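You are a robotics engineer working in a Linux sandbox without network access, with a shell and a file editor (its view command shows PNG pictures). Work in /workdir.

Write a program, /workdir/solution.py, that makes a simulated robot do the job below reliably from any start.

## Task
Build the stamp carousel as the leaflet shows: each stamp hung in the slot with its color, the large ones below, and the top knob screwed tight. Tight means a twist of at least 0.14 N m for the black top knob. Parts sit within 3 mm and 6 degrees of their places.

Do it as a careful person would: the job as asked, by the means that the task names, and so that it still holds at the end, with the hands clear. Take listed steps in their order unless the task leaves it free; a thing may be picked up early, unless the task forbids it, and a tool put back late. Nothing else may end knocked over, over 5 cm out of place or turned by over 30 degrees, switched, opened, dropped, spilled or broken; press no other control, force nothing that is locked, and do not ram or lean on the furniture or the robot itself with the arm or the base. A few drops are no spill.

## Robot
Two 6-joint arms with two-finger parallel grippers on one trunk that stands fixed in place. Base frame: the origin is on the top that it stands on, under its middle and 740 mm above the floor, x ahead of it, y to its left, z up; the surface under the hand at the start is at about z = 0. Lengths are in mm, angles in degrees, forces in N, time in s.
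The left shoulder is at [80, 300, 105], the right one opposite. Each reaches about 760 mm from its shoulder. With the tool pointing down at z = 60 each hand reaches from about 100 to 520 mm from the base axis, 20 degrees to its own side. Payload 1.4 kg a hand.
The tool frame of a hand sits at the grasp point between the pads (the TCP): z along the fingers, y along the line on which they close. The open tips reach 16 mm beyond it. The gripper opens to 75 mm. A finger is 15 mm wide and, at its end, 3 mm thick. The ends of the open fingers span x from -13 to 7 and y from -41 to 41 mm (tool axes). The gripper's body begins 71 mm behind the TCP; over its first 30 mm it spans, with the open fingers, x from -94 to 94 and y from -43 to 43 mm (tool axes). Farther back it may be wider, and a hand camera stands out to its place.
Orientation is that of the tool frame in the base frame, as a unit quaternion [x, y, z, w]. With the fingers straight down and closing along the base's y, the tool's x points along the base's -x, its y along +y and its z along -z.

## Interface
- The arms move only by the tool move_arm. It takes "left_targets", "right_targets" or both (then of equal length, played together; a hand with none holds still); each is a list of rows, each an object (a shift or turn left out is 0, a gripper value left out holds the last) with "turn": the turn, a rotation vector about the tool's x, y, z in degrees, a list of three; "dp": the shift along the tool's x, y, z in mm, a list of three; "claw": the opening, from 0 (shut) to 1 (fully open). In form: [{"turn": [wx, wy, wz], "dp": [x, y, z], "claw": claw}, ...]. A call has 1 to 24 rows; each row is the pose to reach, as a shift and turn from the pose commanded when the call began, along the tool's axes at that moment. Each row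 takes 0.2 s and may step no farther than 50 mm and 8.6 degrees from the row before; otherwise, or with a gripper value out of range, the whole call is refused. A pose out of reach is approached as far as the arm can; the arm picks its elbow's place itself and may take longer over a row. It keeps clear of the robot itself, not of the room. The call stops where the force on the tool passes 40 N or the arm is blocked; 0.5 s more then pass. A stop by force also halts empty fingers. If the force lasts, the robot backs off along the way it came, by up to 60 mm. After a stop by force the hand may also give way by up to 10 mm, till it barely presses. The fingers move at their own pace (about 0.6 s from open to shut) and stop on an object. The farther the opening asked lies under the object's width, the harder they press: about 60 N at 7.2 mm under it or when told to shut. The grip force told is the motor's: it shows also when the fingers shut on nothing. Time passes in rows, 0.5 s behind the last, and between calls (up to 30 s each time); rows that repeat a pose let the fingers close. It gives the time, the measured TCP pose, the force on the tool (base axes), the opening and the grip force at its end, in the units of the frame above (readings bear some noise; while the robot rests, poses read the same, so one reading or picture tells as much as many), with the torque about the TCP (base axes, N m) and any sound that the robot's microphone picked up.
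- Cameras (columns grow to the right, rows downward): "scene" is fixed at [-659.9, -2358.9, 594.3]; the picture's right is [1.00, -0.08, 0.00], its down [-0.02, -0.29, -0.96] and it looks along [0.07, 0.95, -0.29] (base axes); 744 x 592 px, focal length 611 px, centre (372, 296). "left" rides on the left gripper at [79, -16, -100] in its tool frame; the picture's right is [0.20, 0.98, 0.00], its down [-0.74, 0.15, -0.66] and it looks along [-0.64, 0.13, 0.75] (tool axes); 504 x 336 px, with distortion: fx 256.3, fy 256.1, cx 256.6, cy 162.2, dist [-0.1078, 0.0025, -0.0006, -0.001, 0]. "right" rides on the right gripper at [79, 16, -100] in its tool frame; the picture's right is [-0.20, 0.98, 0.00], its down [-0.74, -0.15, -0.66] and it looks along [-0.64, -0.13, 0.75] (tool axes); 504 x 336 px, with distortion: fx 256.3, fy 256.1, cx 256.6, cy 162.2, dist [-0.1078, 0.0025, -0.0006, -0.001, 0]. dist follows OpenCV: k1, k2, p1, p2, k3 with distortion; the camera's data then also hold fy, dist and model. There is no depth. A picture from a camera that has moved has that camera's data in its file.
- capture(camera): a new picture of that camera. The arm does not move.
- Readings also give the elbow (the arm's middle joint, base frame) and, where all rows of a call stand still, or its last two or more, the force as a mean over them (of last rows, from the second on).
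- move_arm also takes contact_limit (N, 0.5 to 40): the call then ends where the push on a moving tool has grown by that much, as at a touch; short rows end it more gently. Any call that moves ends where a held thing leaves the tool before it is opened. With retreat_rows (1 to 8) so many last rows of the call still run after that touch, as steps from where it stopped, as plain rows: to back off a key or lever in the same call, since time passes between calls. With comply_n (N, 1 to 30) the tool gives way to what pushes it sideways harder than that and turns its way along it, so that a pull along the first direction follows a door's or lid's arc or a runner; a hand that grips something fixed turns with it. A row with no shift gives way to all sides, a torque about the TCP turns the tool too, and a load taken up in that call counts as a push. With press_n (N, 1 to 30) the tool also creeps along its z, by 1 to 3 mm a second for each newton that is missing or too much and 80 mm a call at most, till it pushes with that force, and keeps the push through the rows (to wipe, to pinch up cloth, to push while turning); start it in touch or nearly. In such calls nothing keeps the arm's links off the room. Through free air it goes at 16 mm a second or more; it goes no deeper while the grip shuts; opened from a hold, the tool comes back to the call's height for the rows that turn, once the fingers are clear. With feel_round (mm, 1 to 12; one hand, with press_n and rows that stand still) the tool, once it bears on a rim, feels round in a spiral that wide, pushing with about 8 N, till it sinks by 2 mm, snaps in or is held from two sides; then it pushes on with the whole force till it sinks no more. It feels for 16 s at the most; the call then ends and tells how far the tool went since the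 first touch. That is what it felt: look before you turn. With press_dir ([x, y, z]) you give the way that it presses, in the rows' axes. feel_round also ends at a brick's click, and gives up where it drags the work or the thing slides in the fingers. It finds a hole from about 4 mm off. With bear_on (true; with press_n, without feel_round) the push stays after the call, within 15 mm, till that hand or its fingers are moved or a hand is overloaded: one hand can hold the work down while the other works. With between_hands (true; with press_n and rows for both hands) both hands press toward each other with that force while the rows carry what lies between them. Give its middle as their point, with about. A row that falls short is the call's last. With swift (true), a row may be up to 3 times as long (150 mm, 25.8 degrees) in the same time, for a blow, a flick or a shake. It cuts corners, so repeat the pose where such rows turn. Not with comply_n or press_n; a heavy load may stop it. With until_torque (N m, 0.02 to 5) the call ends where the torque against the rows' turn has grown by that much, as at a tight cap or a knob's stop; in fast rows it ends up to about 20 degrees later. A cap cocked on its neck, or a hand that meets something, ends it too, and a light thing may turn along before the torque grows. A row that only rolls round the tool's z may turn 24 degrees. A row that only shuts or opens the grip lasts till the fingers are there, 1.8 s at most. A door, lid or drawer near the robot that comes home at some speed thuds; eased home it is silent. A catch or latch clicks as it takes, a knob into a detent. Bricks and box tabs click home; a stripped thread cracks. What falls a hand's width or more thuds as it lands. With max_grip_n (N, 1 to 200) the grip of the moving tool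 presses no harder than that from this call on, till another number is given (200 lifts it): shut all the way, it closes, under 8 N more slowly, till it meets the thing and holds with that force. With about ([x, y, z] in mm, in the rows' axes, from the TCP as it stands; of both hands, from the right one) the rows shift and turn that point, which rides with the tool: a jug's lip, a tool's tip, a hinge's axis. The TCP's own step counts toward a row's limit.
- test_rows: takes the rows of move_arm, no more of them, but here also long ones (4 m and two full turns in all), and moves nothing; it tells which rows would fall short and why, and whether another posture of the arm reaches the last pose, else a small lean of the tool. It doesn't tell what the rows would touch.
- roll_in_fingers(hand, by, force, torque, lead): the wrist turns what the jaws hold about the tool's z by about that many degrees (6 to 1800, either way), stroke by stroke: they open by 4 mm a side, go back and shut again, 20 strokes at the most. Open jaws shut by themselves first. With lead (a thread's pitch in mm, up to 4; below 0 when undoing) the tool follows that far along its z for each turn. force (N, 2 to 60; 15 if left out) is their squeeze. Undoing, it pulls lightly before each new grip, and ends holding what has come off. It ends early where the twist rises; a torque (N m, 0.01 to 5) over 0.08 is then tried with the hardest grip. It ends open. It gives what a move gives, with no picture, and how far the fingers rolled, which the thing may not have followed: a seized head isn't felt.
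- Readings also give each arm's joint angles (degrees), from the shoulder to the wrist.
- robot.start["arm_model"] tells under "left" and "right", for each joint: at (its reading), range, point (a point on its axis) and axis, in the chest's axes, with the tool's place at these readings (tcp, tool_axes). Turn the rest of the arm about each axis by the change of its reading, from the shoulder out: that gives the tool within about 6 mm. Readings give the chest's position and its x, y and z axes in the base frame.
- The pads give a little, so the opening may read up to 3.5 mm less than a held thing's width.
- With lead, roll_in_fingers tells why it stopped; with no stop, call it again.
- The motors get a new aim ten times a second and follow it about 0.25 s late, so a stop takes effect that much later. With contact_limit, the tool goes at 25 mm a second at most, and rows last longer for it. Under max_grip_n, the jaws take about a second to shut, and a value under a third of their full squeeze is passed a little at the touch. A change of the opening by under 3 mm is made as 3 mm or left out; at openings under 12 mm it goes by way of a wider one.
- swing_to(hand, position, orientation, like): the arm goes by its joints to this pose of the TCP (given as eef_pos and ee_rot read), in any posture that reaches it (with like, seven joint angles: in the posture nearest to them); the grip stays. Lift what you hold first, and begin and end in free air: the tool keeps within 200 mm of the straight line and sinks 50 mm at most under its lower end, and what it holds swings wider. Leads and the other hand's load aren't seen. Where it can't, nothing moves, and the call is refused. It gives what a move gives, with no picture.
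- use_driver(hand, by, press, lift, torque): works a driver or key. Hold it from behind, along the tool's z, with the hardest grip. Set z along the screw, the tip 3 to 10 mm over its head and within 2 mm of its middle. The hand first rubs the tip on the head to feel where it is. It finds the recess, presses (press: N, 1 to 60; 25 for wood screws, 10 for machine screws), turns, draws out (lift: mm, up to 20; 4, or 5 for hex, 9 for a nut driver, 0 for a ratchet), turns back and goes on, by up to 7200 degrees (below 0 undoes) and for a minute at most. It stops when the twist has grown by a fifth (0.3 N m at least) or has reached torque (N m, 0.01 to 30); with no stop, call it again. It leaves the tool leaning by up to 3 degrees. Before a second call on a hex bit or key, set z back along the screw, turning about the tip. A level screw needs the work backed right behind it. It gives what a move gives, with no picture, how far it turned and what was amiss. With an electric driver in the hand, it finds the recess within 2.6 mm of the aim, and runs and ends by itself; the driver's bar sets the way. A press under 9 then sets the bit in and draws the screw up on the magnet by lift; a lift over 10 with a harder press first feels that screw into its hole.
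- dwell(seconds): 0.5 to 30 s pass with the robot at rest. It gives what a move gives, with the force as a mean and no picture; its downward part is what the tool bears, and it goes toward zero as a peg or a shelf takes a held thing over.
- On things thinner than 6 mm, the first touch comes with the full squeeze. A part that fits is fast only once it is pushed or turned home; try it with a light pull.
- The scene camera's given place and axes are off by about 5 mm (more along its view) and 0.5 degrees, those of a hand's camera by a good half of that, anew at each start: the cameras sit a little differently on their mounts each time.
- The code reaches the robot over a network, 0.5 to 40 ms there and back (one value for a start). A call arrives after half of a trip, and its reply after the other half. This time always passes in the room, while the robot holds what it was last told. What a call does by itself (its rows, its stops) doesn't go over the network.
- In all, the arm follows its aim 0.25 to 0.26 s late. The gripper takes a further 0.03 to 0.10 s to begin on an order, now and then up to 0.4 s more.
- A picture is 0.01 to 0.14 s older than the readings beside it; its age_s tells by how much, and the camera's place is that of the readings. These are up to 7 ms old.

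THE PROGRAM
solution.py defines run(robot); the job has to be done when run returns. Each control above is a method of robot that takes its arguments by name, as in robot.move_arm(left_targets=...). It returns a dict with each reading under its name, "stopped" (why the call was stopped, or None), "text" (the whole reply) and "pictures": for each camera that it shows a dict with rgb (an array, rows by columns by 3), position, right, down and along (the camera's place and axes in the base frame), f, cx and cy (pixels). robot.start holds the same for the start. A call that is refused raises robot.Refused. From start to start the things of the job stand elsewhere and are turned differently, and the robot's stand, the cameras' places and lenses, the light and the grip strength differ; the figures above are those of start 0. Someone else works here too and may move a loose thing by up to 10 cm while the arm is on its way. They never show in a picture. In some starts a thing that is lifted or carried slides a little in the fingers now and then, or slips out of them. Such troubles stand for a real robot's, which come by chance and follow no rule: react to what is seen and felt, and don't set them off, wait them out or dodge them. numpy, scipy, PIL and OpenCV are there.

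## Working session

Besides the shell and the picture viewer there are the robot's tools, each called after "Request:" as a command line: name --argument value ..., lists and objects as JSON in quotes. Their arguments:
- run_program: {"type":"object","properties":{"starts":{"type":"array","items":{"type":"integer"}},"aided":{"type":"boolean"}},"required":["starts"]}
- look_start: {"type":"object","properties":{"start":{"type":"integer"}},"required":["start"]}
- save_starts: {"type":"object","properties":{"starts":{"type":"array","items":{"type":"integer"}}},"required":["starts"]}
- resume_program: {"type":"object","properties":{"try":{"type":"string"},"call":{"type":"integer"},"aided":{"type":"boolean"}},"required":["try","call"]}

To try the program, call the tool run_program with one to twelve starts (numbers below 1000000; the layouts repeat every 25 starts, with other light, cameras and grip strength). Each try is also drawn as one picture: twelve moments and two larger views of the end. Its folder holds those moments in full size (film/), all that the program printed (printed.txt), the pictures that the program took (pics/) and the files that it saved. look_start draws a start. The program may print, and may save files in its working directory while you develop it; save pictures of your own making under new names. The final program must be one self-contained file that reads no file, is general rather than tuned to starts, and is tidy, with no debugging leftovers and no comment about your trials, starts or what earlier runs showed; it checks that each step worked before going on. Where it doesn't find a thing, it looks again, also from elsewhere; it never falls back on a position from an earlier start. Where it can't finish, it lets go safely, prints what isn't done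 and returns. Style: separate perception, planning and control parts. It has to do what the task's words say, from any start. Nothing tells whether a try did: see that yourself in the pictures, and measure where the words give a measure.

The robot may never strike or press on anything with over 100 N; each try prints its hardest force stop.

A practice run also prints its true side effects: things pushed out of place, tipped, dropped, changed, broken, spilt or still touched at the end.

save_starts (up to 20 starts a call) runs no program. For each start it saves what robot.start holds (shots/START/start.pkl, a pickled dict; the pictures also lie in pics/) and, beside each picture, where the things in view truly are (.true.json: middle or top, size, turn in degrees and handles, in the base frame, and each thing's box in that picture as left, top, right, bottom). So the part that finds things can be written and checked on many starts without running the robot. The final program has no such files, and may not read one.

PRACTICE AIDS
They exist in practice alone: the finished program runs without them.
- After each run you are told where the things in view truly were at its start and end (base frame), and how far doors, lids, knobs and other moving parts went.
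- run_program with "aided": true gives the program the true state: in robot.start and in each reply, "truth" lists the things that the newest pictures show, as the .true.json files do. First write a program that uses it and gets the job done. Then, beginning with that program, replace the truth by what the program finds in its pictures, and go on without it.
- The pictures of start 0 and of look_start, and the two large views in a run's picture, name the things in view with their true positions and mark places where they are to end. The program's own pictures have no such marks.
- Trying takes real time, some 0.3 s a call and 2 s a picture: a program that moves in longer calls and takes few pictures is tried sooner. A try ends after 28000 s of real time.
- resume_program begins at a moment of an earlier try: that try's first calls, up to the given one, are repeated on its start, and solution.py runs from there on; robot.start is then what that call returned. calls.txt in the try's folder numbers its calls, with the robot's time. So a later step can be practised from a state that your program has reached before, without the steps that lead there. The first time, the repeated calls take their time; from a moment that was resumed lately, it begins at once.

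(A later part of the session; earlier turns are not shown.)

```bash
cd /workdir; cat src/h_plan.py
```

```text
# ======================================================================================
# Planning: which hand takes which part, how, and where it takes it
# ======================================================================================

class Trouble(Exception):
    """A step did not work; the caller may try again."""


@dataclass
class Grip:
    """How a kind of part is held. The point pad of the tool meets its axis at that height, or higher
    if the fingertips would come under floor. Then its width, the squeeze (N) and its weight (kg)."""
    pad: tuple
    height: float
    floor: float
    width: float
    force: float
    weight: float

    @property
    def opening(self):
        return self.width + 21

    @property
    def narrow_opening(self):
        return self.width + 13

    @property
    def grasps(self):
        """The tool in the part's frame, for each of the headings and tilts."""
        tools = tool_pose(np.zeros(3), HEADINGS[:, None], TILTS) @ frame(position=np.negative(self.pad))
        lowest = apply(tools, finger_hulls(0)[0])[..., 2].min(-1)
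        return shifted(tools, np.maximum(self.height, self.floor + 1.5 - lowest)[..., None] * UP)


GRIPS = {"large stamp": Grip((1, 0, 9), 55, 44.6, 21.6, 20, 0.015),
         "small stamp": Grip((1, 0, 9), 49, 38.6, 17.6, 20, 0.01),
         "long sleeve": Grip((0, 0, 6), 54, 0, 20.5, 25, 0.015),
         "short sleeve": Grip((0, 0, 6), 32, 0, 20.5, 25, 0.01),
         "large wheel": Grip((0, 0, 7), 22, PLATE_TOP, 22, 40, 0.07),
         "small wheel": Grip((0, 0, 7), 22, PLATE_TOP, 22, 40, 0.05),
         "collar": Grip((3, 0, 13), 5, 0, 25.2, 25, 0.037),
         "knob": Grip((0, 0, 1), 21, 0, 28.3, 40, 0.02)}
HEADINGS = np.arange(0, 360, 10.0)
TILTS = np.array([-45, -30, -15, 0, 12, 25, 33, 40, 46, 52, 60.0])
SIDE_TILTS = np.array([-42, -38, -34, -30, -15, 0, 15, 28, 33, 38, 42.0])
HANDY_TILTS = np.where((TILTS >= 0) & (TILTS < 45), ((TILTS - 25) / 18) ** 2, np.inf)
# Straight ways up from the table: their slant, their rise and their cost.
WAYS = ((0, 74, 0), (-0.6, 74, 0.6), (0.6, 74, 0.6), (-1.3, 74, 1.3), (0.6, 32, 2), (-0.6, 32, 2), (1.8, 24, 2.5))
ROUTE_FLOOR, POST_HOVER, SLOT_HOVER, SLOT_MOUTH, TURN_STEP = 64.0, POST_TOP + 14, (56, 40), 37.0, 15
CAROUSEL_RADIUS, NEIGHBOURHOOD = 96.0, 140.0
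FINISHED = [turned("", (88, 40), (88, 107)).points, turned("", (71, 120), (71, 182)).points]


def side_grasps(kind, rest):
    """The tool in the frame of a part that lies on its side: its middle is between the fingertips."""
    middle = apply(rest, [SHAPES[kind].middle * UP])[0]
    return inverse(rest) @ tool_pose(middle, [[0], [180]], SIDE_TILTS).reshape(-1, 4, 4) @ frame(position=(-1, 0, -11))


def spun(grasps, rest=np.eye(4)):
    """A row of these grasps for each heading to which a part that rests in this way may be turned."""
    return inverse(rest) @ standing(0, 0, 0, HEADINGS[:, None]) @ rest @ grasps


def first_row(costs):
    return np.where(HEADINGS[:, None] == 0, costs, np.inf)


def lifted(tools, slant, rise):
    """The tools risen, and moved along the gap between their jaws by slant for each mm of that."""
    along = unit(np.cross(tools[..., :3, 1], UP))
    return shifted(tools, np.asarray(rise)[..., None] * (UP + slant * along))


def neck_play(wheel):
    """How far a stamp is raised in its slot for the plate to be in the middle of its neck."""
    return (STAMPS[CARRIES[wheel]][3] - 21 - PLATE_TOP) / 2


def parked(hand):
    return np.array([20.0 * SIDES[hand], -38, 100, 80, 0, 0])


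@dataclass
class Step:
    """One thing to do with a part: to "take" it, to bring it to the "table", the "post" or its "slot",
    or to "turn" the wheel by it. pose is where it is or is to go, way one of WAYS."""
    cost: float
    action: str = ""
    hand: str = ""
    part: Part = None
    grasp: np.ndarray = None
    pose: np.ndarray = None
    way: int = 0
    angle: float = 0.0


def cheapest(steps):
    return min(steps, key=lambda step: step.cost, default=Step(np.inf))


def least(costs):
    return np.unravel_index(np.argmin(costs), costs.shape)


@dataclass
class Hold:
    """The ways in which a hand can take a part; or how it holds it, turned to each heading."""
    hand: str
    part: Part
    grasps: np.ndarray
    costs: np.ndarray
    ways: np.ndarray = None

    def step(self, later, action, **where):
        """The first step of the best way, given what each grasp will cost later on."""
        index = least(self.costs + later)
        cost = (self.costs + later)[index]
        if self.ways is None:
            return Step(cost, action, self.hand, self.part, self.grasps[0, 0], **where)
        return Step(cost, "take", self.hand, self.part, self.grasps[index], self.part.pose, self.ways[index])


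class Planner:
    """Chooses steps by their costs, which grow as a pose gets cramped or awkward."""

    SWITCH, TURN, RELAY = 0.4, 1.5, 4.5

    def __init__(self, scene, arms):
        self.scene, self.arms = scene, arms
        self.first_spread = [arm.pose[1, 3] for arm in arms.values()]
        self.shunned, self.last, self.wanted = [], (None, None), None

    @property
    def hands(self):
        return [hand for hand, arm in self.arms.items() if self.scene.map.knows(arm.model)]

    @property
    def bench(self):
        if not self.scene.one("foot"):
            spread = self.first_spread + [part.pose[1, 3] for part in self.scene.parts]
            return Bench((min(spread) - 140, max(spread) + 140))
        x, y = self.scene.pose[:2, 3]
        return Bench((y - 900, y + 635), x + 210, y + 265, y - 378)

    def space(self, hand, ignore=(), more=(), floor=0.0, other_joints=None):
        """The room of a hand among the parts, the robot's own pieces and more hulls."""
        other = next(arm for arm in self.arms.values() if arm.hand != hand)
        points, tool = other.model.links(parked(other.hand) if other_joints is None else other_joints)
        body = np.vstack([arm_balls(points), balls(apply(tool, [[-44, 0, -90], [-10, 0, -20], [87, 0, -110]]), 60)])
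        columns = [(x, y, radius, z - radius, z + radius) for x, y, z, radius in body]
        columns += [(*arm.model.base[:2, 3], 42, 0, 140) for arm in self.arms.values()] + [(-50, 0, 60, 0, 1500)]
        hulls = [hull for part in self.scene.parts if part not in ignore and not part.lost for hull in part.hulls]
        return Space(self.arms[hand].model, columns + [column(hull) for hull in [*hulls, *more]], self.bench, floor)

    def shun(self):
        """Makes the pose that a hand last went to costly, so that the next try is a different one."""
        self.shunned.append(self.last)

    def penalties(self, hand, tools):
        added = np.zeros(tools.shape[:-2])
        for pose in (pose for which, pose in self.shunned if which == hand):
            near = np.linalg.norm(tools[..., :2, 3] - pose[:2, 3], axis=-1) < 70
            added += 1.5 * near * (np.sum(tools[..., :3, :3] * pose[:3, :3], (-1, -2)) > 1 + 2 * np.cos(22 * RAD))
        return added

    def table_costs(self, hand, part, pose, grasps, built=False, without=None):
        """The cost of each grasp for taking a part at this pose or leaving it there, and the number
        of its way up. With built, the carousel counts as finished."""
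        space = self.space(hand, [part, without], [apply(self.scene.pose, hull) for hull in FINISHED] * built)
        opening, tools, load = GRIPS[part.kind].opening, pose @ grasps, apply(pose, part.shape.cloud)
        space.bench.other_work = min(space.bench.other_work, load[:, 1].min() - 25)
        level = abs(tools[..., 2, 1]) < 0.15
        below = np.full(level.shape, np.inf)
        below[level] = space.costs(tools[level][:, None], opening)
        room = min(8, space.around(balls(load[None], 0))[0] - 1)
        costs, ways = np.full(below.shape, np.inf), np.zeros(below.shape, int)
        for number, (slant, rise, extra) in enumerate(WAYS):
            open_ = costs > below + extra + 0.3
            start = tools[open_][:, None]
            poses = lifted(start, slant, rise * np.array([0.3, 0.65, 1]))
            cost = np.maximum(below[open_], space.costs(poses, opening)) + extra
            carried = load + (poses - start)[..., None, :3, 3]
            cost[space.around(balls(carried.reshape(len(cost), 3 * len(load), 3), 0)) < room] = np.inf
            ways[open_] = np.where(cost < costs[open_], number, ways[open_])
            costs[open_] = np.minimum(cost, costs[open_])
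        return costs + self.penalties(hand, tools) + 4 * np.maximum(tools[..., 2, 0], 0) ** 2, ways

    def post_costs(self, hand, part, grasps):
        """The cost of each grasp for putting a part on the post, and the height at which to let go."""
        seat = SEATS[part.kind]
        heights = np.linspace(POST_HOVER, seat, int((POST_HOVER - seat) / 14) + 2)
        tools = (self.scene.pose @ standing(0, 0, heights))[:, None, None] @ grasps
        costs = np.maximum.accumulate(self.space(hand, [part]).costs(tools[..., None, :, :], GRIPS[part.kind].opening))
        costs += np.where((heights < POST_TOP - 40) | (heights == seat), (heights - seat) / 9, np.inf)[:, None, None]
        lowest, costs = heights[costs.argmin(0)], costs.min(0) + self.penalties(hand, tools[0])
        if part.kind == "knob":
            costs = np.max([np.roll(costs, shift, 0) for shift in range(7)], 0)
        return costs, lowest

    def slot_costs(self, hand, wheel, angle, grasps):
        """The cost of each grasp for hanging a stamp in the slot that points to this heading,
        and whether the stamp itself has room to come in there."""
        kind, slots = wheel.kind, len(wheel.dots)
        shape, turned = SHAPES[CARRIES[kind]], self.scene.pose @ standing(0, 0, SEATS[kind], angle)
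        hulls = [apply(turned @ slot_pose(kind, slot * 360 / slots), hull)
                 for slot in (-2, -1, 1, 2) for hull in shape.bulk[::3]]
        hulls += [apply(turned, wheel.shape.bulk[0]), apply(turned, wheel.shape.bulk[1] - 13 * UP)]
        own = [part for part in self.scene.all_of(CARRIES[kind]) if not part.resting]
        space = self.space(hand, [wheel, *own], hulls)
        way = turned @ slot_pose(kind, 0, *np.transpose([SLOT_HOVER, (SLOT_MOUTH, neck_play(kind)), (0, 0), (0, 28)]))
        tools = way @ grasps[..., None, :, :]
        costs = space.costs(tools, GRIPS[CARRIES[kind]].narrow_opening) + self.penalties(hand, tools[..., 2, :, :])
        costs += self.sight_costs(tools[..., 2, :, :] @ space.model.mount, apply(way[2], [shape.middle * UP])[0])
        passage = np.concatenate([way[:2], turned @ slot_pose(kind, 0, np.array([24, 12]), neck_play(kind))])
        return costs, self.space(hand, [wheel, *own]).around(balls(apply(passage, shape.cloud), 0)).min() > 7

    def sight_costs(self, cameras, head):
        """How badly each camera pose shows a hanging stamp: too flat, too steep, or from behind the post."""
        rays, post = unit(cameras[..., :3, 3] - head), self.scene.pose[:3, 3] - head
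        slope = ((np.arcsin(rays[..., 2]) / RAD - 33) / 16) ** 2
        return np.where(slope < 4, slope, np.inf) + 4 * np.clip(1 - abs(wrap(heading(rays) - heading(post))) / 40, 0, 1)

    def holds(self, parts):
        """The one way in which a part is held now, or else the ways to take any of these."""
        for hand, arm in self.arms.items():
            part = self.scene.held_by(arm)
            if part:
                return [Hold(hand, part, spun(inverse(part.place.offset)), first_row(0))]
        return self.takes(parts)

    def takes(self, parts, **changes):
        holds = []
        for hand, part in itertools.product(self.hands, parts):
            grasps = side_grasps(part.kind, part.place.rest) if part.lying else GRIPS[part.kind].grasps
            costs, ways = self.table_costs(hand, part, part.pose, grasps, **changes)
            if part.lying:
                grasps, costs, ways = spun(grasps), first_row(costs), ways[None]
            holds.append(Hold(hand, part, grasps, costs + self.SWITCH * (hand != self.last[0]), ways))
        return [hold for hold in holds if hold.costs.min() < np.inf]

    def free_spots(self, part, hands, lying=False):
        """Places on the table, well apart, where these hands could leave and take the part."""
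        post = self.scene.pose[:2, 3]
        spots = table_grid((140, 470), (post[1] - 370, post[1] + 540), 15).reshape(-1, 3)
        areas = [(post, CAROUSEL_RADIUS + 25)] + [(arm.model.base[:2, 3], 90) for arm in self.arms.values()]
        rooms = [np.linalg.norm(spots[:, :2] - centre, axis=1) - radius for centre, radius in areas]
        rooms += [other.distance(spots) - NEIGHBOURHOOD * (other is self.wanted)
                  for other in self.scene.parts if other is not part and other.resting]
        room = np.minimum(np.min(rooms, 0), self.bench.room(*spots.T)) - (55 if lying else part.shape.radius)
        merit = np.where(room > 12, np.minimum(room, 55), -np.inf)
        for hand in hands:
            merit -= 0.2 * np.maximum(abs(np.linalg.norm(spots - self.arms[hand].model.base[:3, 3], axis=1) - 330), 70)
        chosen = []
        while len(chosen) < 7 and merit.max() > -np.inf:
            chosen.append(spots[merit.argmax()])
            merit[np.linalg.norm(spots - chosen[-1], axis=1) < 60] = -np.inf
        return chosen

    def relay(self, hold, later, rest=np.eye(4)):
        """The best way by a place on the table; later has, for each hand, the cost of each grasp from there."""
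        part, lying, steps = hold.part, lean_of(rest) > 45, []
        grasps = spun(side_grasps(part.kind, rest), rest) if lying else GRIPS[part.kind].grasps
        for taker in (hand for hand in later if later[hand].min() < np.inf):
            for spot in self.free_spots(part, {hold.hand, taker}, lying):
                leaving, ways = self.table_costs(hold.hand, part, standing(*spot) @ rest, spun(hold.grasps[0], rest))
                taking = self.table_costs(taker, part, standing(*spot) @ rest, grasps, built=True)[0]
                for shift, yaw in enumerate(HEADINGS):
                    onward = (np.roll(taking, -shift, 0) + later[taker]).min() + self.RELAY
                    steps.append(hold.step(np.roll(leaving, -shift, 0) + onward, "table",
                                           pose=standing(*spot, yaw) @ rest, way=ways[shift, 0]))
        return cheapest(steps)

    def lay_down(self, hold):
        """The best way by a place where a part lies so that it can be taken again and stood up."""
        part, steps = hold.part, []
        for rest in [part.place.rest] if part.lying else rests_of(part.kind)[2:]:
            grasps, later = spun(side_grasps(part.kind, rest)), {}
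            for hand in self.hands:
                costs = [self.table_costs(hand, part, standing(*spot), grasps)[0] for spot in self.free_spots(part, [hand])]
                later[hand] = first_row(self.RELAY + np.min(costs + [np.full(grasps.shape[:2], np.inf)], (0, 1)))
            steps.append(self.relay(hold, later, rest))
        return cheapest(steps)

    def in_the_way(self, part):
        """Whether the carousel would touch a part, or make it too hard to take."""
        distance = part.distance(self.scene.pose[:3, 3])
        return distance < CAROUSEL_RADIUS or (distance < 2 * CAROUSEL_RADIUS and all(
            hold.costs.min() > 2.7 for hold in self.takes([part], built=True)))

    def clear_away(self, parts):
        """The next step toward standing one of the parts where it is out of the carousel's way."""
        nearest = min(self.hands, key=lambda hand: gap(self.arms[hand].model.base, self.scene.pose)[0])
        later = {hand: HANDY_TILTS + 2.0 * (hand != nearest) for hand in self.hands}
        holds = self.holds(parts)
        steps = [self.relay(hold, later) for hold in holds]
        if cheapest(steps).cost > 2 * self.RELAY + 1:
            steps += [self.lay_down(hold) for hold in holds if hold.part.lying or hold.ways is None]
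        return cheapest(steps)

    def make_way(self, part):
        """The first step toward moving a neighbour that keeps the hands from a part."""
        self.wanted = part
        near = [other for other in self.scene.parts if other.resting and not other.fitted and other is not part
                and part.distance(other.centre) < NEIGHBOURHOOD]
        near.sort(key=lambda other: (not self.takes([part], without=other), part.distance(other.centre)))
        return next((step for other in near if (step := self.clear_away([other])).cost < np.inf), Step(np.inf))

    def thread(self, parts):
        """The next step toward putting the one part in this list on the post."""
        part, holds, steps = parts[0], self.holds(parts), []
        for hold in holds:
            costs, heights = self.post_costs(hold.hand, part, hold.grasps)
            best = least(costs)
            steps.append(hold.step(costs.min(0), "post", pose=standing(0, 0, heights[best], HEADINGS[best[0]])))
        if cheapest(steps).cost > self.RELAY + 1:
            later = {hand: self.post_costs(hand, part, GRIPS[part.kind].grasps)[0].min(0) for hand in self.hands}
            steps += [self.relay(hold, later) for hold in holds]
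        return cheapest(steps)

    def hang(self, stamps):
        """The next step toward hanging one of these stamps: with the wheel as it stands, after
        turning the wheel, or after standing the stamp elsewhere."""
        wheel, holds = self.scene.wheel_for(stamps[0]), self.holds(stamps)
        usual, count = GRIPS[stamps[0].kind].grasps, 360 // TURN_STEP

        @functools.cache
        def table(hand, notch):
            costs, room = self.slot_costs(hand, wheel, yaw_of(wheel.pose) + notch * TURN_STEP, usual)
            return costs, 0 if room else np.inf

        def hanging(hand, stamp, shift):
            return sum(table(hand, (self.notch(wheel, stamp) + shift) % count))

        if holds and holds[0].ways is None:
            hold = holds[0]
            angle = yaw_of(wheel.pose) + self.notch(wheel, hold.part) * TURN_STEP
            costs, room = self.slot_costs(hold.hand, wheel, angle, hold.grasps)
            steps = [hold.step(costs, "slot")] * int(room)
        else:
            steps = [hold.step(hanging(hold.hand, hold.part, 0), "slot") for hold in holds]
        if cheapest(steps).cost < self.TURN + 1.5:
            return cheapest(steps)
        turns = self.turns(wheel, lambda hand, notch: table(hand, notch % count)[0])
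        for hold, (shift, turn) in itertools.product(holds, turns.items()):
            if shift and hold.ways is not None:
                steps.append(replace(turn, cost=turn.cost + (hold.costs + hanging(hold.hand, hold.part, shift)).min()))
        if cheapest(steps).cost > self.RELAY + 2:
            for hold in holds:
                steps.append(self.relay(hold, {hand: np.min([turn.cost + hanging(hand, hold.part, shift)
                                                             for shift, turn in turns.items()], 0)
                                               for hand in self.hands}))
                if steps[-1].cost < self.RELAY + 4:
                    break
        return cheapest(steps)

    @staticmethod
    def notch(wheel, stamp):
        """The angle of a stamp's slot on the wheel, in steps of turning."""
        return wheel.dots.index(stamp.color) * 360 // len(wheel.dots) // TURN_STEP

    def turns(self, wheel, table):
        """For each number of notches that the wheel can be turned by its stamps: the first step, at the whole cost."""
        count, grasps = 360 // TURN_STEP, GRIPS[CARRIES[wheel.kind]].grasps
        hung = [stamp for stamp in self.scene.all_of(CARRIES[wheel.kind]) if stamp.fitted]
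        best, queue = {0: Step(0.0)}, [0]
        while queue:
            shift = queue.pop(0)
            for hand, stamp, sense in itertools.product(self.hands, hung, (-1, 1)):
                start = self.notch(wheel, stamp) + shift
                costs = table(hand, start)
                for notches in range(sense, 9 * sense, sense):
                    costs = np.maximum(costs, table(hand, start + notches))
                    cost, end = best[shift].cost + self.TURN + 0.5 * costs.min(), (shift + notches) % count
                    if cost < best.get(end, Step(np.inf)).cost - 0.01:
                        best[end] = replace(best[shift], cost=cost) if shift else Step(
                            cost, "turn", hand, stamp, grasps[least(costs)], angle=notches * TURN_STEP)
                        queue.append(end)
        return best

    def reseat(self, stamp):
        """The best way to take hold of a stamp where it hangs."""
        wheel = self.scene.wheel_for(stamp)
        angle, grasps = yaw_of(wheel.pose) + self.notch(wheel, stamp) * TURN_STEP, GRIPS[stamp.kind].grasps
        tables = {hand: self.slot_costs(hand, wheel, angle, grasps)[0] for hand in self.hands}
        return cheapest(Step(costs.min(), "turn", hand, stamp, grasps[least(costs)]) for hand, costs in tables.items())

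    def stroke(self, knob):
        """The best way to turn the knob: the grasp in the post's frame at which a stroke starts, and its angle."""
        grasps, steps = GRIPS["knob"].grasps, []
        for hand in self.hands:
            tools = self.scene.pose @ standing(0, 0, [SEATS["knob"], POST_HOVER + 12])[None, None] @ grasps[:, :, None]
            costs = self.space(hand, [knob]).costs(tools, GRIPS["knob"].narrow_opening)
            costs += self.penalties(hand, tools[:, :, 0]) + ((TILTS - 36) / 15) ** 2
            for width in range(4, 12):
                worst = np.max([np.roll(costs, shift, 0) for shift in range(width + 1)], 0)
                steps.append(Step(worst.min() - 0.3 * width, "turn", hand, knob, grasps[least(worst)], angle=-10 * width))
        return cheapest(steps)

    def close_look(self, point, facing=None):
        """A hand and the pose of its tool for a close look at the point, if possible along the direction facing."""
        best = (np.inf, None, None)
        tools = tool_pose(point, HEADINGS[::2, None, None], np.array([0, 15, 30, 45])[:, None])
        tools = (tools @ standing(0, 0, -np.array([100.0, 150, 210]))).reshape(-1, 4, 4)
        for hand in self.hands:
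            model = self.arms[hand].model
            joints, rays = model.joints(tools), unit((tools @ model.mount)[:, :3, 3] - point)
            free = self.space(hand, floor=ROUTE_FLOOR).clearance(joints, SHUT)
            costs = np.where((free > 18) & (joint_ease(joints) > 6), self.penalties(hand, tools), np.inf)
            costs += abs(np.linalg.norm(tools[:, :3, 3] - point, axis=1) - 150) / 100 + self.SWITCH * (hand != self.last[0])
            costs += 3 * (abs(rays[:, 2] - 0.8) if facing is None else abs(abs(rays @ facing) - 0.8))
            costs += np.nan_to_num(abs(joints[:, 4:]) / 160).sum(1)
            best = min(best, (costs.min(), hand, tools[costs.argmin()]), key=lambda option: option[0])
        if best[0] == np.inf:
            raise Trouble("no hand can look there")
        return best[1:]

    def route(self, arm, goal):
        """A clear path of the joints for an arm with what it holds, or None."""
        other = next(other for other in self.arms.values() if other is not arm)
        part = self.scene.held_by(arm)
        floor = ROUTE_FLOOR if self.scene.one("foot") else POST_TOP + 7
        space = self.space(arm.hand, [part], floor=floor, other_joints=other.joints)
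        load = apply(part.place.offset, part.shape.cloud) if part else None
        routes = (find_route(space, arm.joints, goal, arm.opening, load, margin) for margin in (22, 12))
        return next((route for route in routes if route is not None), None)
```

```bash
cd /workdir; cat src/l_skills.py
```

```text
# ======================================================================================
# Control: what the hands can do. Each skill checks its result and raises Trouble otherwise.
# ======================================================================================

class Hands:
    """Moving, looking, taking and leaving."""

    def __init__(self, robot):
        self.robot, self.scene = robot, Scene()
        self.arms = {hand: Arm(robot, hand, model) for hand, model in self.scene.map.models.items()}
        self.planner, self.active = Planner(self.scene, self.arms), None

    def look(self, arm, reply=None):
        picture = (reply or self.robot.capture(camera=arm.hand))["pictures"][arm.hand]
        return View(picture, arm.model, arm.joints, arm.sense, arm.opening)

    def drive(self, arm, joints, end):
        if arm is not self.active:
            self.active = arm
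            arm.synchronize()
        route = self.planner.route(arm, joints) if joint_room(joints) > 0.5 else None
        if route is None:
            raise Trouble("no clear way")
        arm.follow(route, end=end)

    def park(self, arm):
        if abs(arm.joints - parked(arm.hand)).max() > 6:
            self.drive(arm, parked(arm.hand), "roughly")

    def travel(self, arm, tool, end="rest"):
        """Brings the tool to a pose through free air, with the other arm out of the way."""
        self.park(next(other for other in self.arms.values() if other is not arm))
        self.planner.last = (arm.hand, tool)
        self.drive(arm, arm.model.joints(tool), end)

    def look_closely(self, point, facing=None):
        hand, tool = self.planner.close_look(point, facing)
        arm = self.arms[hand]
        arm.grip(SHUT)
        self.travel(arm, tool, "roughly")
        self.planner.shun()
        return self.look(arm)

    def has_hold(self, arm, part):
        return abs(arm.opening - GRIPS[part.kind].width) < 3.5

    def close_on(self, arm, part, pose):
        """Grips the part that is at this pose."""
        grip = GRIPS[part.kind]
        arm.grip(0, grip.force)
        if not self.has_hold(arm, part):
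            arm.grip(grip.narrow_opening)
            raise Trouble(f"the fingers missed the {part}")
        offset = inverse(arm.pose) @ pose
        part.place = Attached(arm, shifted(offset, apply(offset, [grip.height * UP])[0] * [0, -1, 0]))
        part.fitted, arm.friction.payload = False, grip.weight

    def look_at_held(self, arm, part, shape=None):
        """A picture in which the part's seat in the fingers has been measured anew."""
        view = self.look(arm)
        if not self.has_hold(arm, part):
            raise Trouble(f"the {part} left the fingers")
        self.scene.measure_held(view, part, shape)
        return view

    def release(self, arm, opening):
        self.scene.settle(self.scene.held_by(arm))
        arm.friction.payload = 0.0
        arm.grip(opening)

    def notice_loss(self, arm):
        """Tells whether the arm has just lost what it held."""
        part = self.scene.held_by(arm)
        if part and not self.has_hold(arm, part):
            self.release(arm, GRIPS[part.kind].narrow_opening)
            return True
        return False

    @contextmanager
    def way_out(self, arm, *poses):
        """Leaves a narrow place through these poses if something goes wrong in it."""
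        try:
            yield
        except Trouble:
            if self.notice_loss(arm):
                poses = [shifted(arm.pose, max(poses[-1][2, 3] - arm.pose[2, 3], 15) * UP)]
            arm.slide(*poses, end="roughly")
            raise

    def look_down_way(self, arm, tool, way):
        """Looks at the table under the tool's pose from as high on the way up as shows it."""
        slant, rise = WAYS[way][:2]
        poses = lifted(tool, slant, np.linspace(rise, min(rise, 27), 4))
        sights = apply(inverse(poses @ arm.model.mount), [tool[:3, 3] * [1, 1, 0]])[:, 0]
        arm.slide(poses[np.argmax(np.r_[-sights[:-1, 1] < 0.56 * sights[:-1, 2], True])], speed=20)
        return self.look(arm)

    def confirm(self, view, part):
        """The pose of a resting part in this picture; if it is not there, it is sought in it."""
        self.scene.review(view, skip=part)
        pose = self.scene.measure(view, part)
        if pose is None:
            part.lost = not self.scene.refind([view], part, 125, 0.66)
            raise Trouble(f"the {part} is not where it was")
        return pose

    def take(self, step):
        arm, part = self.arms[step.hand], step.part
        slant, rise = WAYS[step.way][:2]
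        arm.grip(GRIPS[part.kind].opening)
        self.travel(arm, lifted(step.pose @ step.grasp, slant, rise), "roughly")
        pose = self.confirm(self.look_down_way(arm, step.pose @ step.grasp, step.way), part)
        if gap(pose, step.pose)[1] > 25:
            raise Trouble(f"the {part} faces another way")
        tool = pose @ step.grasp
        with self.way_out(arm, lifted(tool, slant, rise)):
            arm.slide(lifted(tool, slant, min(rise, 20)), tool)
            if gap(arm.pose, tool)[0] > 2:
                arm.slide(tool)
            if gap(arm.pose, tool)[0] > 4.5:
                raise Trouble(f"the fingers did not get round the {part}")
            self.close_on(arm, part, pose)
            arm.slide(lifted(tool, slant, rise), speed=16, end="roughly")
        self.look_at_held(arm, part)

    def leave(self, step):
        arm, part = self.arms[step.hand], step.part
        slant, rise = WAYS[step.way][:2]
        self.travel(arm, lifted(step.pose @ step.grasp, slant, rise), "roughly")
        self.scene.review(self.look_at_held(arm, part))
        if self.scene.is_taken(step.pose[:3, 3], room=part.shape.radius + 4):
            raise Trouble("the place is not free")
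        tool = min((step.pose @ turn @ inverse(part.place.offset) for turn in standing(0, 0, 0, [0, 180])),
                   key=lambda tool: gap(tool, arm.pose)[1])
        with self.way_out(arm, lifted(tool, slant, rise)):
            arm.slide(lifted(tool, slant, rise), lifted(tool, slant, 8), speed=16, end="roughly")
            arm.slide(shifted(tool, -2 * UP), speed=4, end="touch")
            if part.pose[2, 3] > step.pose[2, 3] + 3:
                raise Trouble(f"the {part} did not come down to the table")
            self.release(arm, GRIPS[part.kind].opening)
            self.confirm(self.look_down_way(arm, tool, step.way), part)
        arm.slide(lifted(tool, slant, rise), speed=20, end="roughly")


class Fitter(Hands):
    """Putting parts on the post, hanging stamps and screwing the knob."""

    def __init__(self, robot):
        super().__init__(robot)
        self.post_shifts = {hand: np.zeros(2) for hand in SIDES}

    def feel_for_post(self, arm, part, tool_at):
        """Taps the part on the post's tip, each time where the post is likeliest, until it slips on."""
        spots = self.scene.pose[:2, 3] + self.post_shifts[arm.hand] + table_grid((-9, 9.1), (-9, 9.1), 0.5)[..., :2]
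        odds = (1 + np.sum((spots - spots.mean((0, 1))) ** 2, -1) / 5) ** -1.5
        for attempt in range(40):
            spot = spots[least(-cv2.GaussianBlur(odds, (0, 0), 2))]
            arm.slide(tool_at(spot, POST_TOP + 8), tool_at(spot, POST_TOP + 3), speed=5)
            tried = part.pose[:2, 3]
            arm.slide(tool_at(spot, POST_TOP - 9), speed=2.5, end="push")
            if part.pose[2, 3] < POST_TOP - 1.2 and self.is_caught(arm, part):
                self.post_shifts[arm.hand] = part.pose[:2, 3] - self.scene.pose[:2, 3]
                return part.pose[:2, 3]
            odds *= 1 - 0.85 * np.exp(-(np.linalg.norm(spots - tried, axis=-1) / 1.6) ** 4)
            arm.slide(tool_at(spot, POST_TOP + 8), speed=5, end="touch")
            self.look_at_held(arm, part)
        raise Trouble(f"the {part} did not go on the post")

    def is_caught(self, arm, part):
        """Whether the post keeps the part from being moved sideways."""
        middle, reached = arm.pose, []
        for shift in (6, -6):
            arm.slide(middle @ standing(0, shift), speed=4, end="push")
            reached.append(part.pose[:3, 3])
        arm.slide(shifted(middle, np.mean(reached, 0) - (middle @ part.place.offset)[:3, 3]), speed=4, end="touch")
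        return np.linalg.norm(reached[0] - reached[1]) < 6

    def thread(self, step):
        arm, part, yaw, lowest = self.arms[step.hand], step.part, yaw_of(step.pose), step.pose[2, 3]

        def tool_at(spot, height):
            return standing(*spot, height, yaw) @ inverse(part.place.offset)

        self.travel(arm, tool_at(self.scene.pose[:2, 3], POST_HOVER))
        self.look_at_held(arm, part)
        above = arm.pose
        with self.way_out(arm, above):
            post = self.feel_for_post(arm, part, tool_at)
            if part.kind == "knob":
                self.screw(arm, part, post, part.pose[2, 3], -55, 5)
                above = shifted(arm.pose, 25 * UP)
            else:
                for height in np.linspace(POST_TOP - 16, lowest - 1, int((POST_TOP - lowest) / 45) + 2):
                    arm.slide(tool_at(post, height), speed=7, end="touch")
                    post = (post + part.pose[:2, 3]) / 2
                    if part.pose[2, 3] > height + 12:
                        break
                self.look_at_held(arm, part)
                if part.pose[2, 3] > min(lowest + 15, POST_TOP - 8):
                    raise Trouble(f"the {part} sticks on the post")
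            self.release(arm, GRIPS[part.kind].opening)
            if part.kind not in WHEELS:
                part.fitted = self.scene.measure_threaded(self.look(arm), part)
        arm.slide(above, speed=20, end="roughly")

    def inspect(self, part):
        """Looks whether a part that was let go on the post sits at its place."""
        for attempt in range(3):
            view = self.look_closely(part.centre)
            part.fitted = (self.scene.measure_wheel if part.kind in WHEELS else self.scene.measure_threaded)(view, part)
            if part.fitted:
                return
        part.lost = True
        raise Trouble(f"the {part} is not on the post")

    def slot_tool(self, stamp, out, up):
        """The tool's pose at which the held stamp is that far out of its slot and above its seat."""
        return self.scene.seat_of(stamp, out, up) @ inverse(stamp.place.offset)

    def look_at_slot(self, arm, stamp, out):
        """The twist from its seat to the held stamp, as a new picture shows them."""
        wheel = self.scene.wheel_for(stamp)
        view = self.look_at_held(arm, stamp, hung_shape(wheel.kind, out, neck_play(wheel.kind)))
        if not self.scene.measure_wheel(view, wheel) and out:
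            raise Trouble("the wheel is not to be seen")
        return self.scene.miss_of(stamp)

    def hang(self, step):
        arm, stamp = self.arms[step.hand], step.part
        play = neck_play(self.scene.wheel_for(stamp).kind)
        self.travel(arm, self.slot_tool(stamp, *SLOT_HOVER), "roughly")
        with self.way_out(arm, arm.pose):
            arm.slide(self.slot_tool(stamp, SLOT_MOUTH, play), speed=16)
            for attempt in range(3):
                miss = self.look_at_slot(arm, stamp, SLOT_MOUTH)
                if abs(miss[0]) > 25 or abs(miss[5]) > 30:
                    raise Trouble(f"the slot of the {stamp} is elsewhere")
                if abs(miss[0]) < 4:
                    break
                arm.slide(self.slot_tool(stamp, SLOT_MOUTH, play))
        with self.way_out(arm, self.slot_tool(stamp, SLOT_MOUTH, play), self.slot_tool(stamp, *SLOT_HOVER)):
            arm.slide(self.slot_tool(stamp, SLOT_MOUTH - 8, play), self.slot_tool(stamp, 0, play), speed=5, end="touch")
        self.seat(arm, stamp)

    def seat(self, arm, stamp):
        """Sets a stamp that is held in its slot down at the slot's end, and looks how it hangs."""
        wheel = self.scene.wheel_for(stamp)
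        play = neck_play(wheel.kind)
        with self.way_out(arm, *(self.slot_tool(stamp, *where) for where in ((0, play), (SLOT_MOUTH, play), SLOT_HOVER))):
            miss = self.look_at_slot(arm, stamp, 0)
            if abs(miss[0]) > 5 or abs(miss[1]) > 9:
                raise Trouble(f"the {stamp} is not in its slot")
            arm.slide(self.slot_tool(stamp, -2, 4), self.slot_tool(stamp, -2, -0.5), speed=3, end="touch")
        self.release(arm, GRIPS[stamp.kind].narrow_opening)
        arm.slide(shifted(arm.pose, 28 * UP), end="roughly")
        self.check_hung(self.look(arm), stamp)

    def check_hung(self, view, stamp):
        miss = self.scene.measure_wheel(view, self.scene.wheel_for(stamp)) and self.scene.measure_hung(view, stamp)
        stamp.fitted = bool(miss) and miss <= 1 + 0.2 * stamp.reseated
        return bool(miss)

    def turn(self, step):
        """Takes hold of a hanging stamp, leads the wheel round by it, and seats it again."""
        arm, stamp, wheel = self.arms[step.hand], step.part, self.scene.wheel_for(step.part)
        arm.grip(GRIPS[stamp.kind].narrow_opening)
        self.travel(arm, shifted(stamp.pose @ step.grasp, 28 * UP))
        if not self.check_hung(self.look(arm), stamp):
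            stamp.lost = not any(self.check_hung(self.look_closely(stamp.centre), stamp) for attempt in range(2))
            raise Trouble(f"the {stamp} was not to be seen in its slot")
        if stamp.fitted and not step.angle:
            return
        stamp.reseated += not step.angle
        tool = stamp.pose @ step.grasp
        with self.way_out(arm, shifted(tool, 28 * UP)):
            arm.slide(shifted(tool, 20 * UP), tool)
            self.close_on(arm, stamp, stamp.pose)
        turns = standing(0, 0, 0, np.linspace(0, step.angle, int(abs(step.angle) / 5) + 1))
        start, before = inverse(self.scene.pose) @ self.slot_tool(stamp, 0, 5), stamp.pose
        try:
            arm.slide(*self.scene.pose @ turns @ start, speed=10, end="touch")
        finally:
            turned_by = np.diff(heading(np.array([before, stamp.pose])[:, :3, 3] - self.scene.pose[:3, 3]))[0]
            wheel.place.offset = standing(0, 0, 0, turned_by) @ wheel.place.offset
        self.seat(arm, stamp)

    def screw(self, arm, knob, axis, height, angle, pace):
        """Turns the held knob about the post, pace degrees a row; tells the angle made and if it resisted."""
        start, before = inverse(knob.place.offset), yaw_of(knob.pose)
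        angles = np.linspace(0, angle, int(abs(angle) / pace) + 2)[1:]
        poses = standing(*axis, height - 1 + PITCH * angles / 360, before + angles) @ start
        try:
            arm.push_through(arm.joints_along(poses), until_torque=0.17)
            resisted = False
        except Stopped:
            resisted = True
        return wrap(yaw_of(knob.pose) - before), resisted

    def twist_harder(self, arm, knob, idle):
        """Leans on the knob in small steps; tells the torque beyond that of turning it freely."""
        start, torque = knob.pose, 0.0
        for angle in np.arange(1.5, 16, 1.5):
            arm.push_through(arm.joints_along((start @ standing(0, 0, 0, -angle) @ inverse(knob.place.offset))[None]))
            torque = max(torque, arm.torque - idle)
            if torque > 0.25:
                break
        return torque

    def tighten(self, knob):
        """Screws the knob down stroke by stroke until it resists with more than the torque asked for."""
        step, grip = self.planner.stroke(knob), GRIPS["knob"]
        if step.cost == np.inf:
            raise Trouble("no hand can turn the knob")
        arm, idle = self.arms[step.hand], []
        arm.grip(grip.narrow_opening)
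        self.travel(arm, shifted(standing(*knob.pose[:3, 3]) @ step.grasp, 28 * UP), "roughly")
        arm.slide(standing(*knob.pose[:3, 3]) @ step.grasp)
        while not knob.tight and len(idle) < 70:
            with self.way_out(arm, shifted(arm.pose, 28 * UP)):
                if not self.scene.measure_threaded(self.look(arm), knob):
                    knob.fitted = False
                    raise Trouble("the knob is not to be seen")
                pose = standing(*knob.pose[:3, 3])
                arm.slide(pose @ step.grasp)
                self.close_on(arm, knob, pose)
                try:
                    pace = 7 if pose[2, 3] > SEATS["knob"] + 3 else 3
                    angle, resisted = self.screw(arm, knob, pose[:2, 3], pose[2, 3], step.angle, pace)
                    if resisted and self.has_hold(arm, knob):
                        torque = self.twist_harder(arm, knob, np.median(idle or [0.14]))
                        knob.tight = torque > 0.19 and pose[2, 3] < SEATS["knob"] + 3
                    idle.append(arm.torque if not resisted else np.median(idle or [0.14]))
                    arm.relax()
                finally:
                    self.release(arm, grip.narrow_opening)
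                    knob.fitted = True
            if not knob.tight:
                arm.slide(*pose @ standing(0, 0, 0, np.linspace(angle, 0, 12)) @ step.grasp, speed=38)
        arm.slide(shifted(arm.pose, 28 * UP), end="roughly")
```

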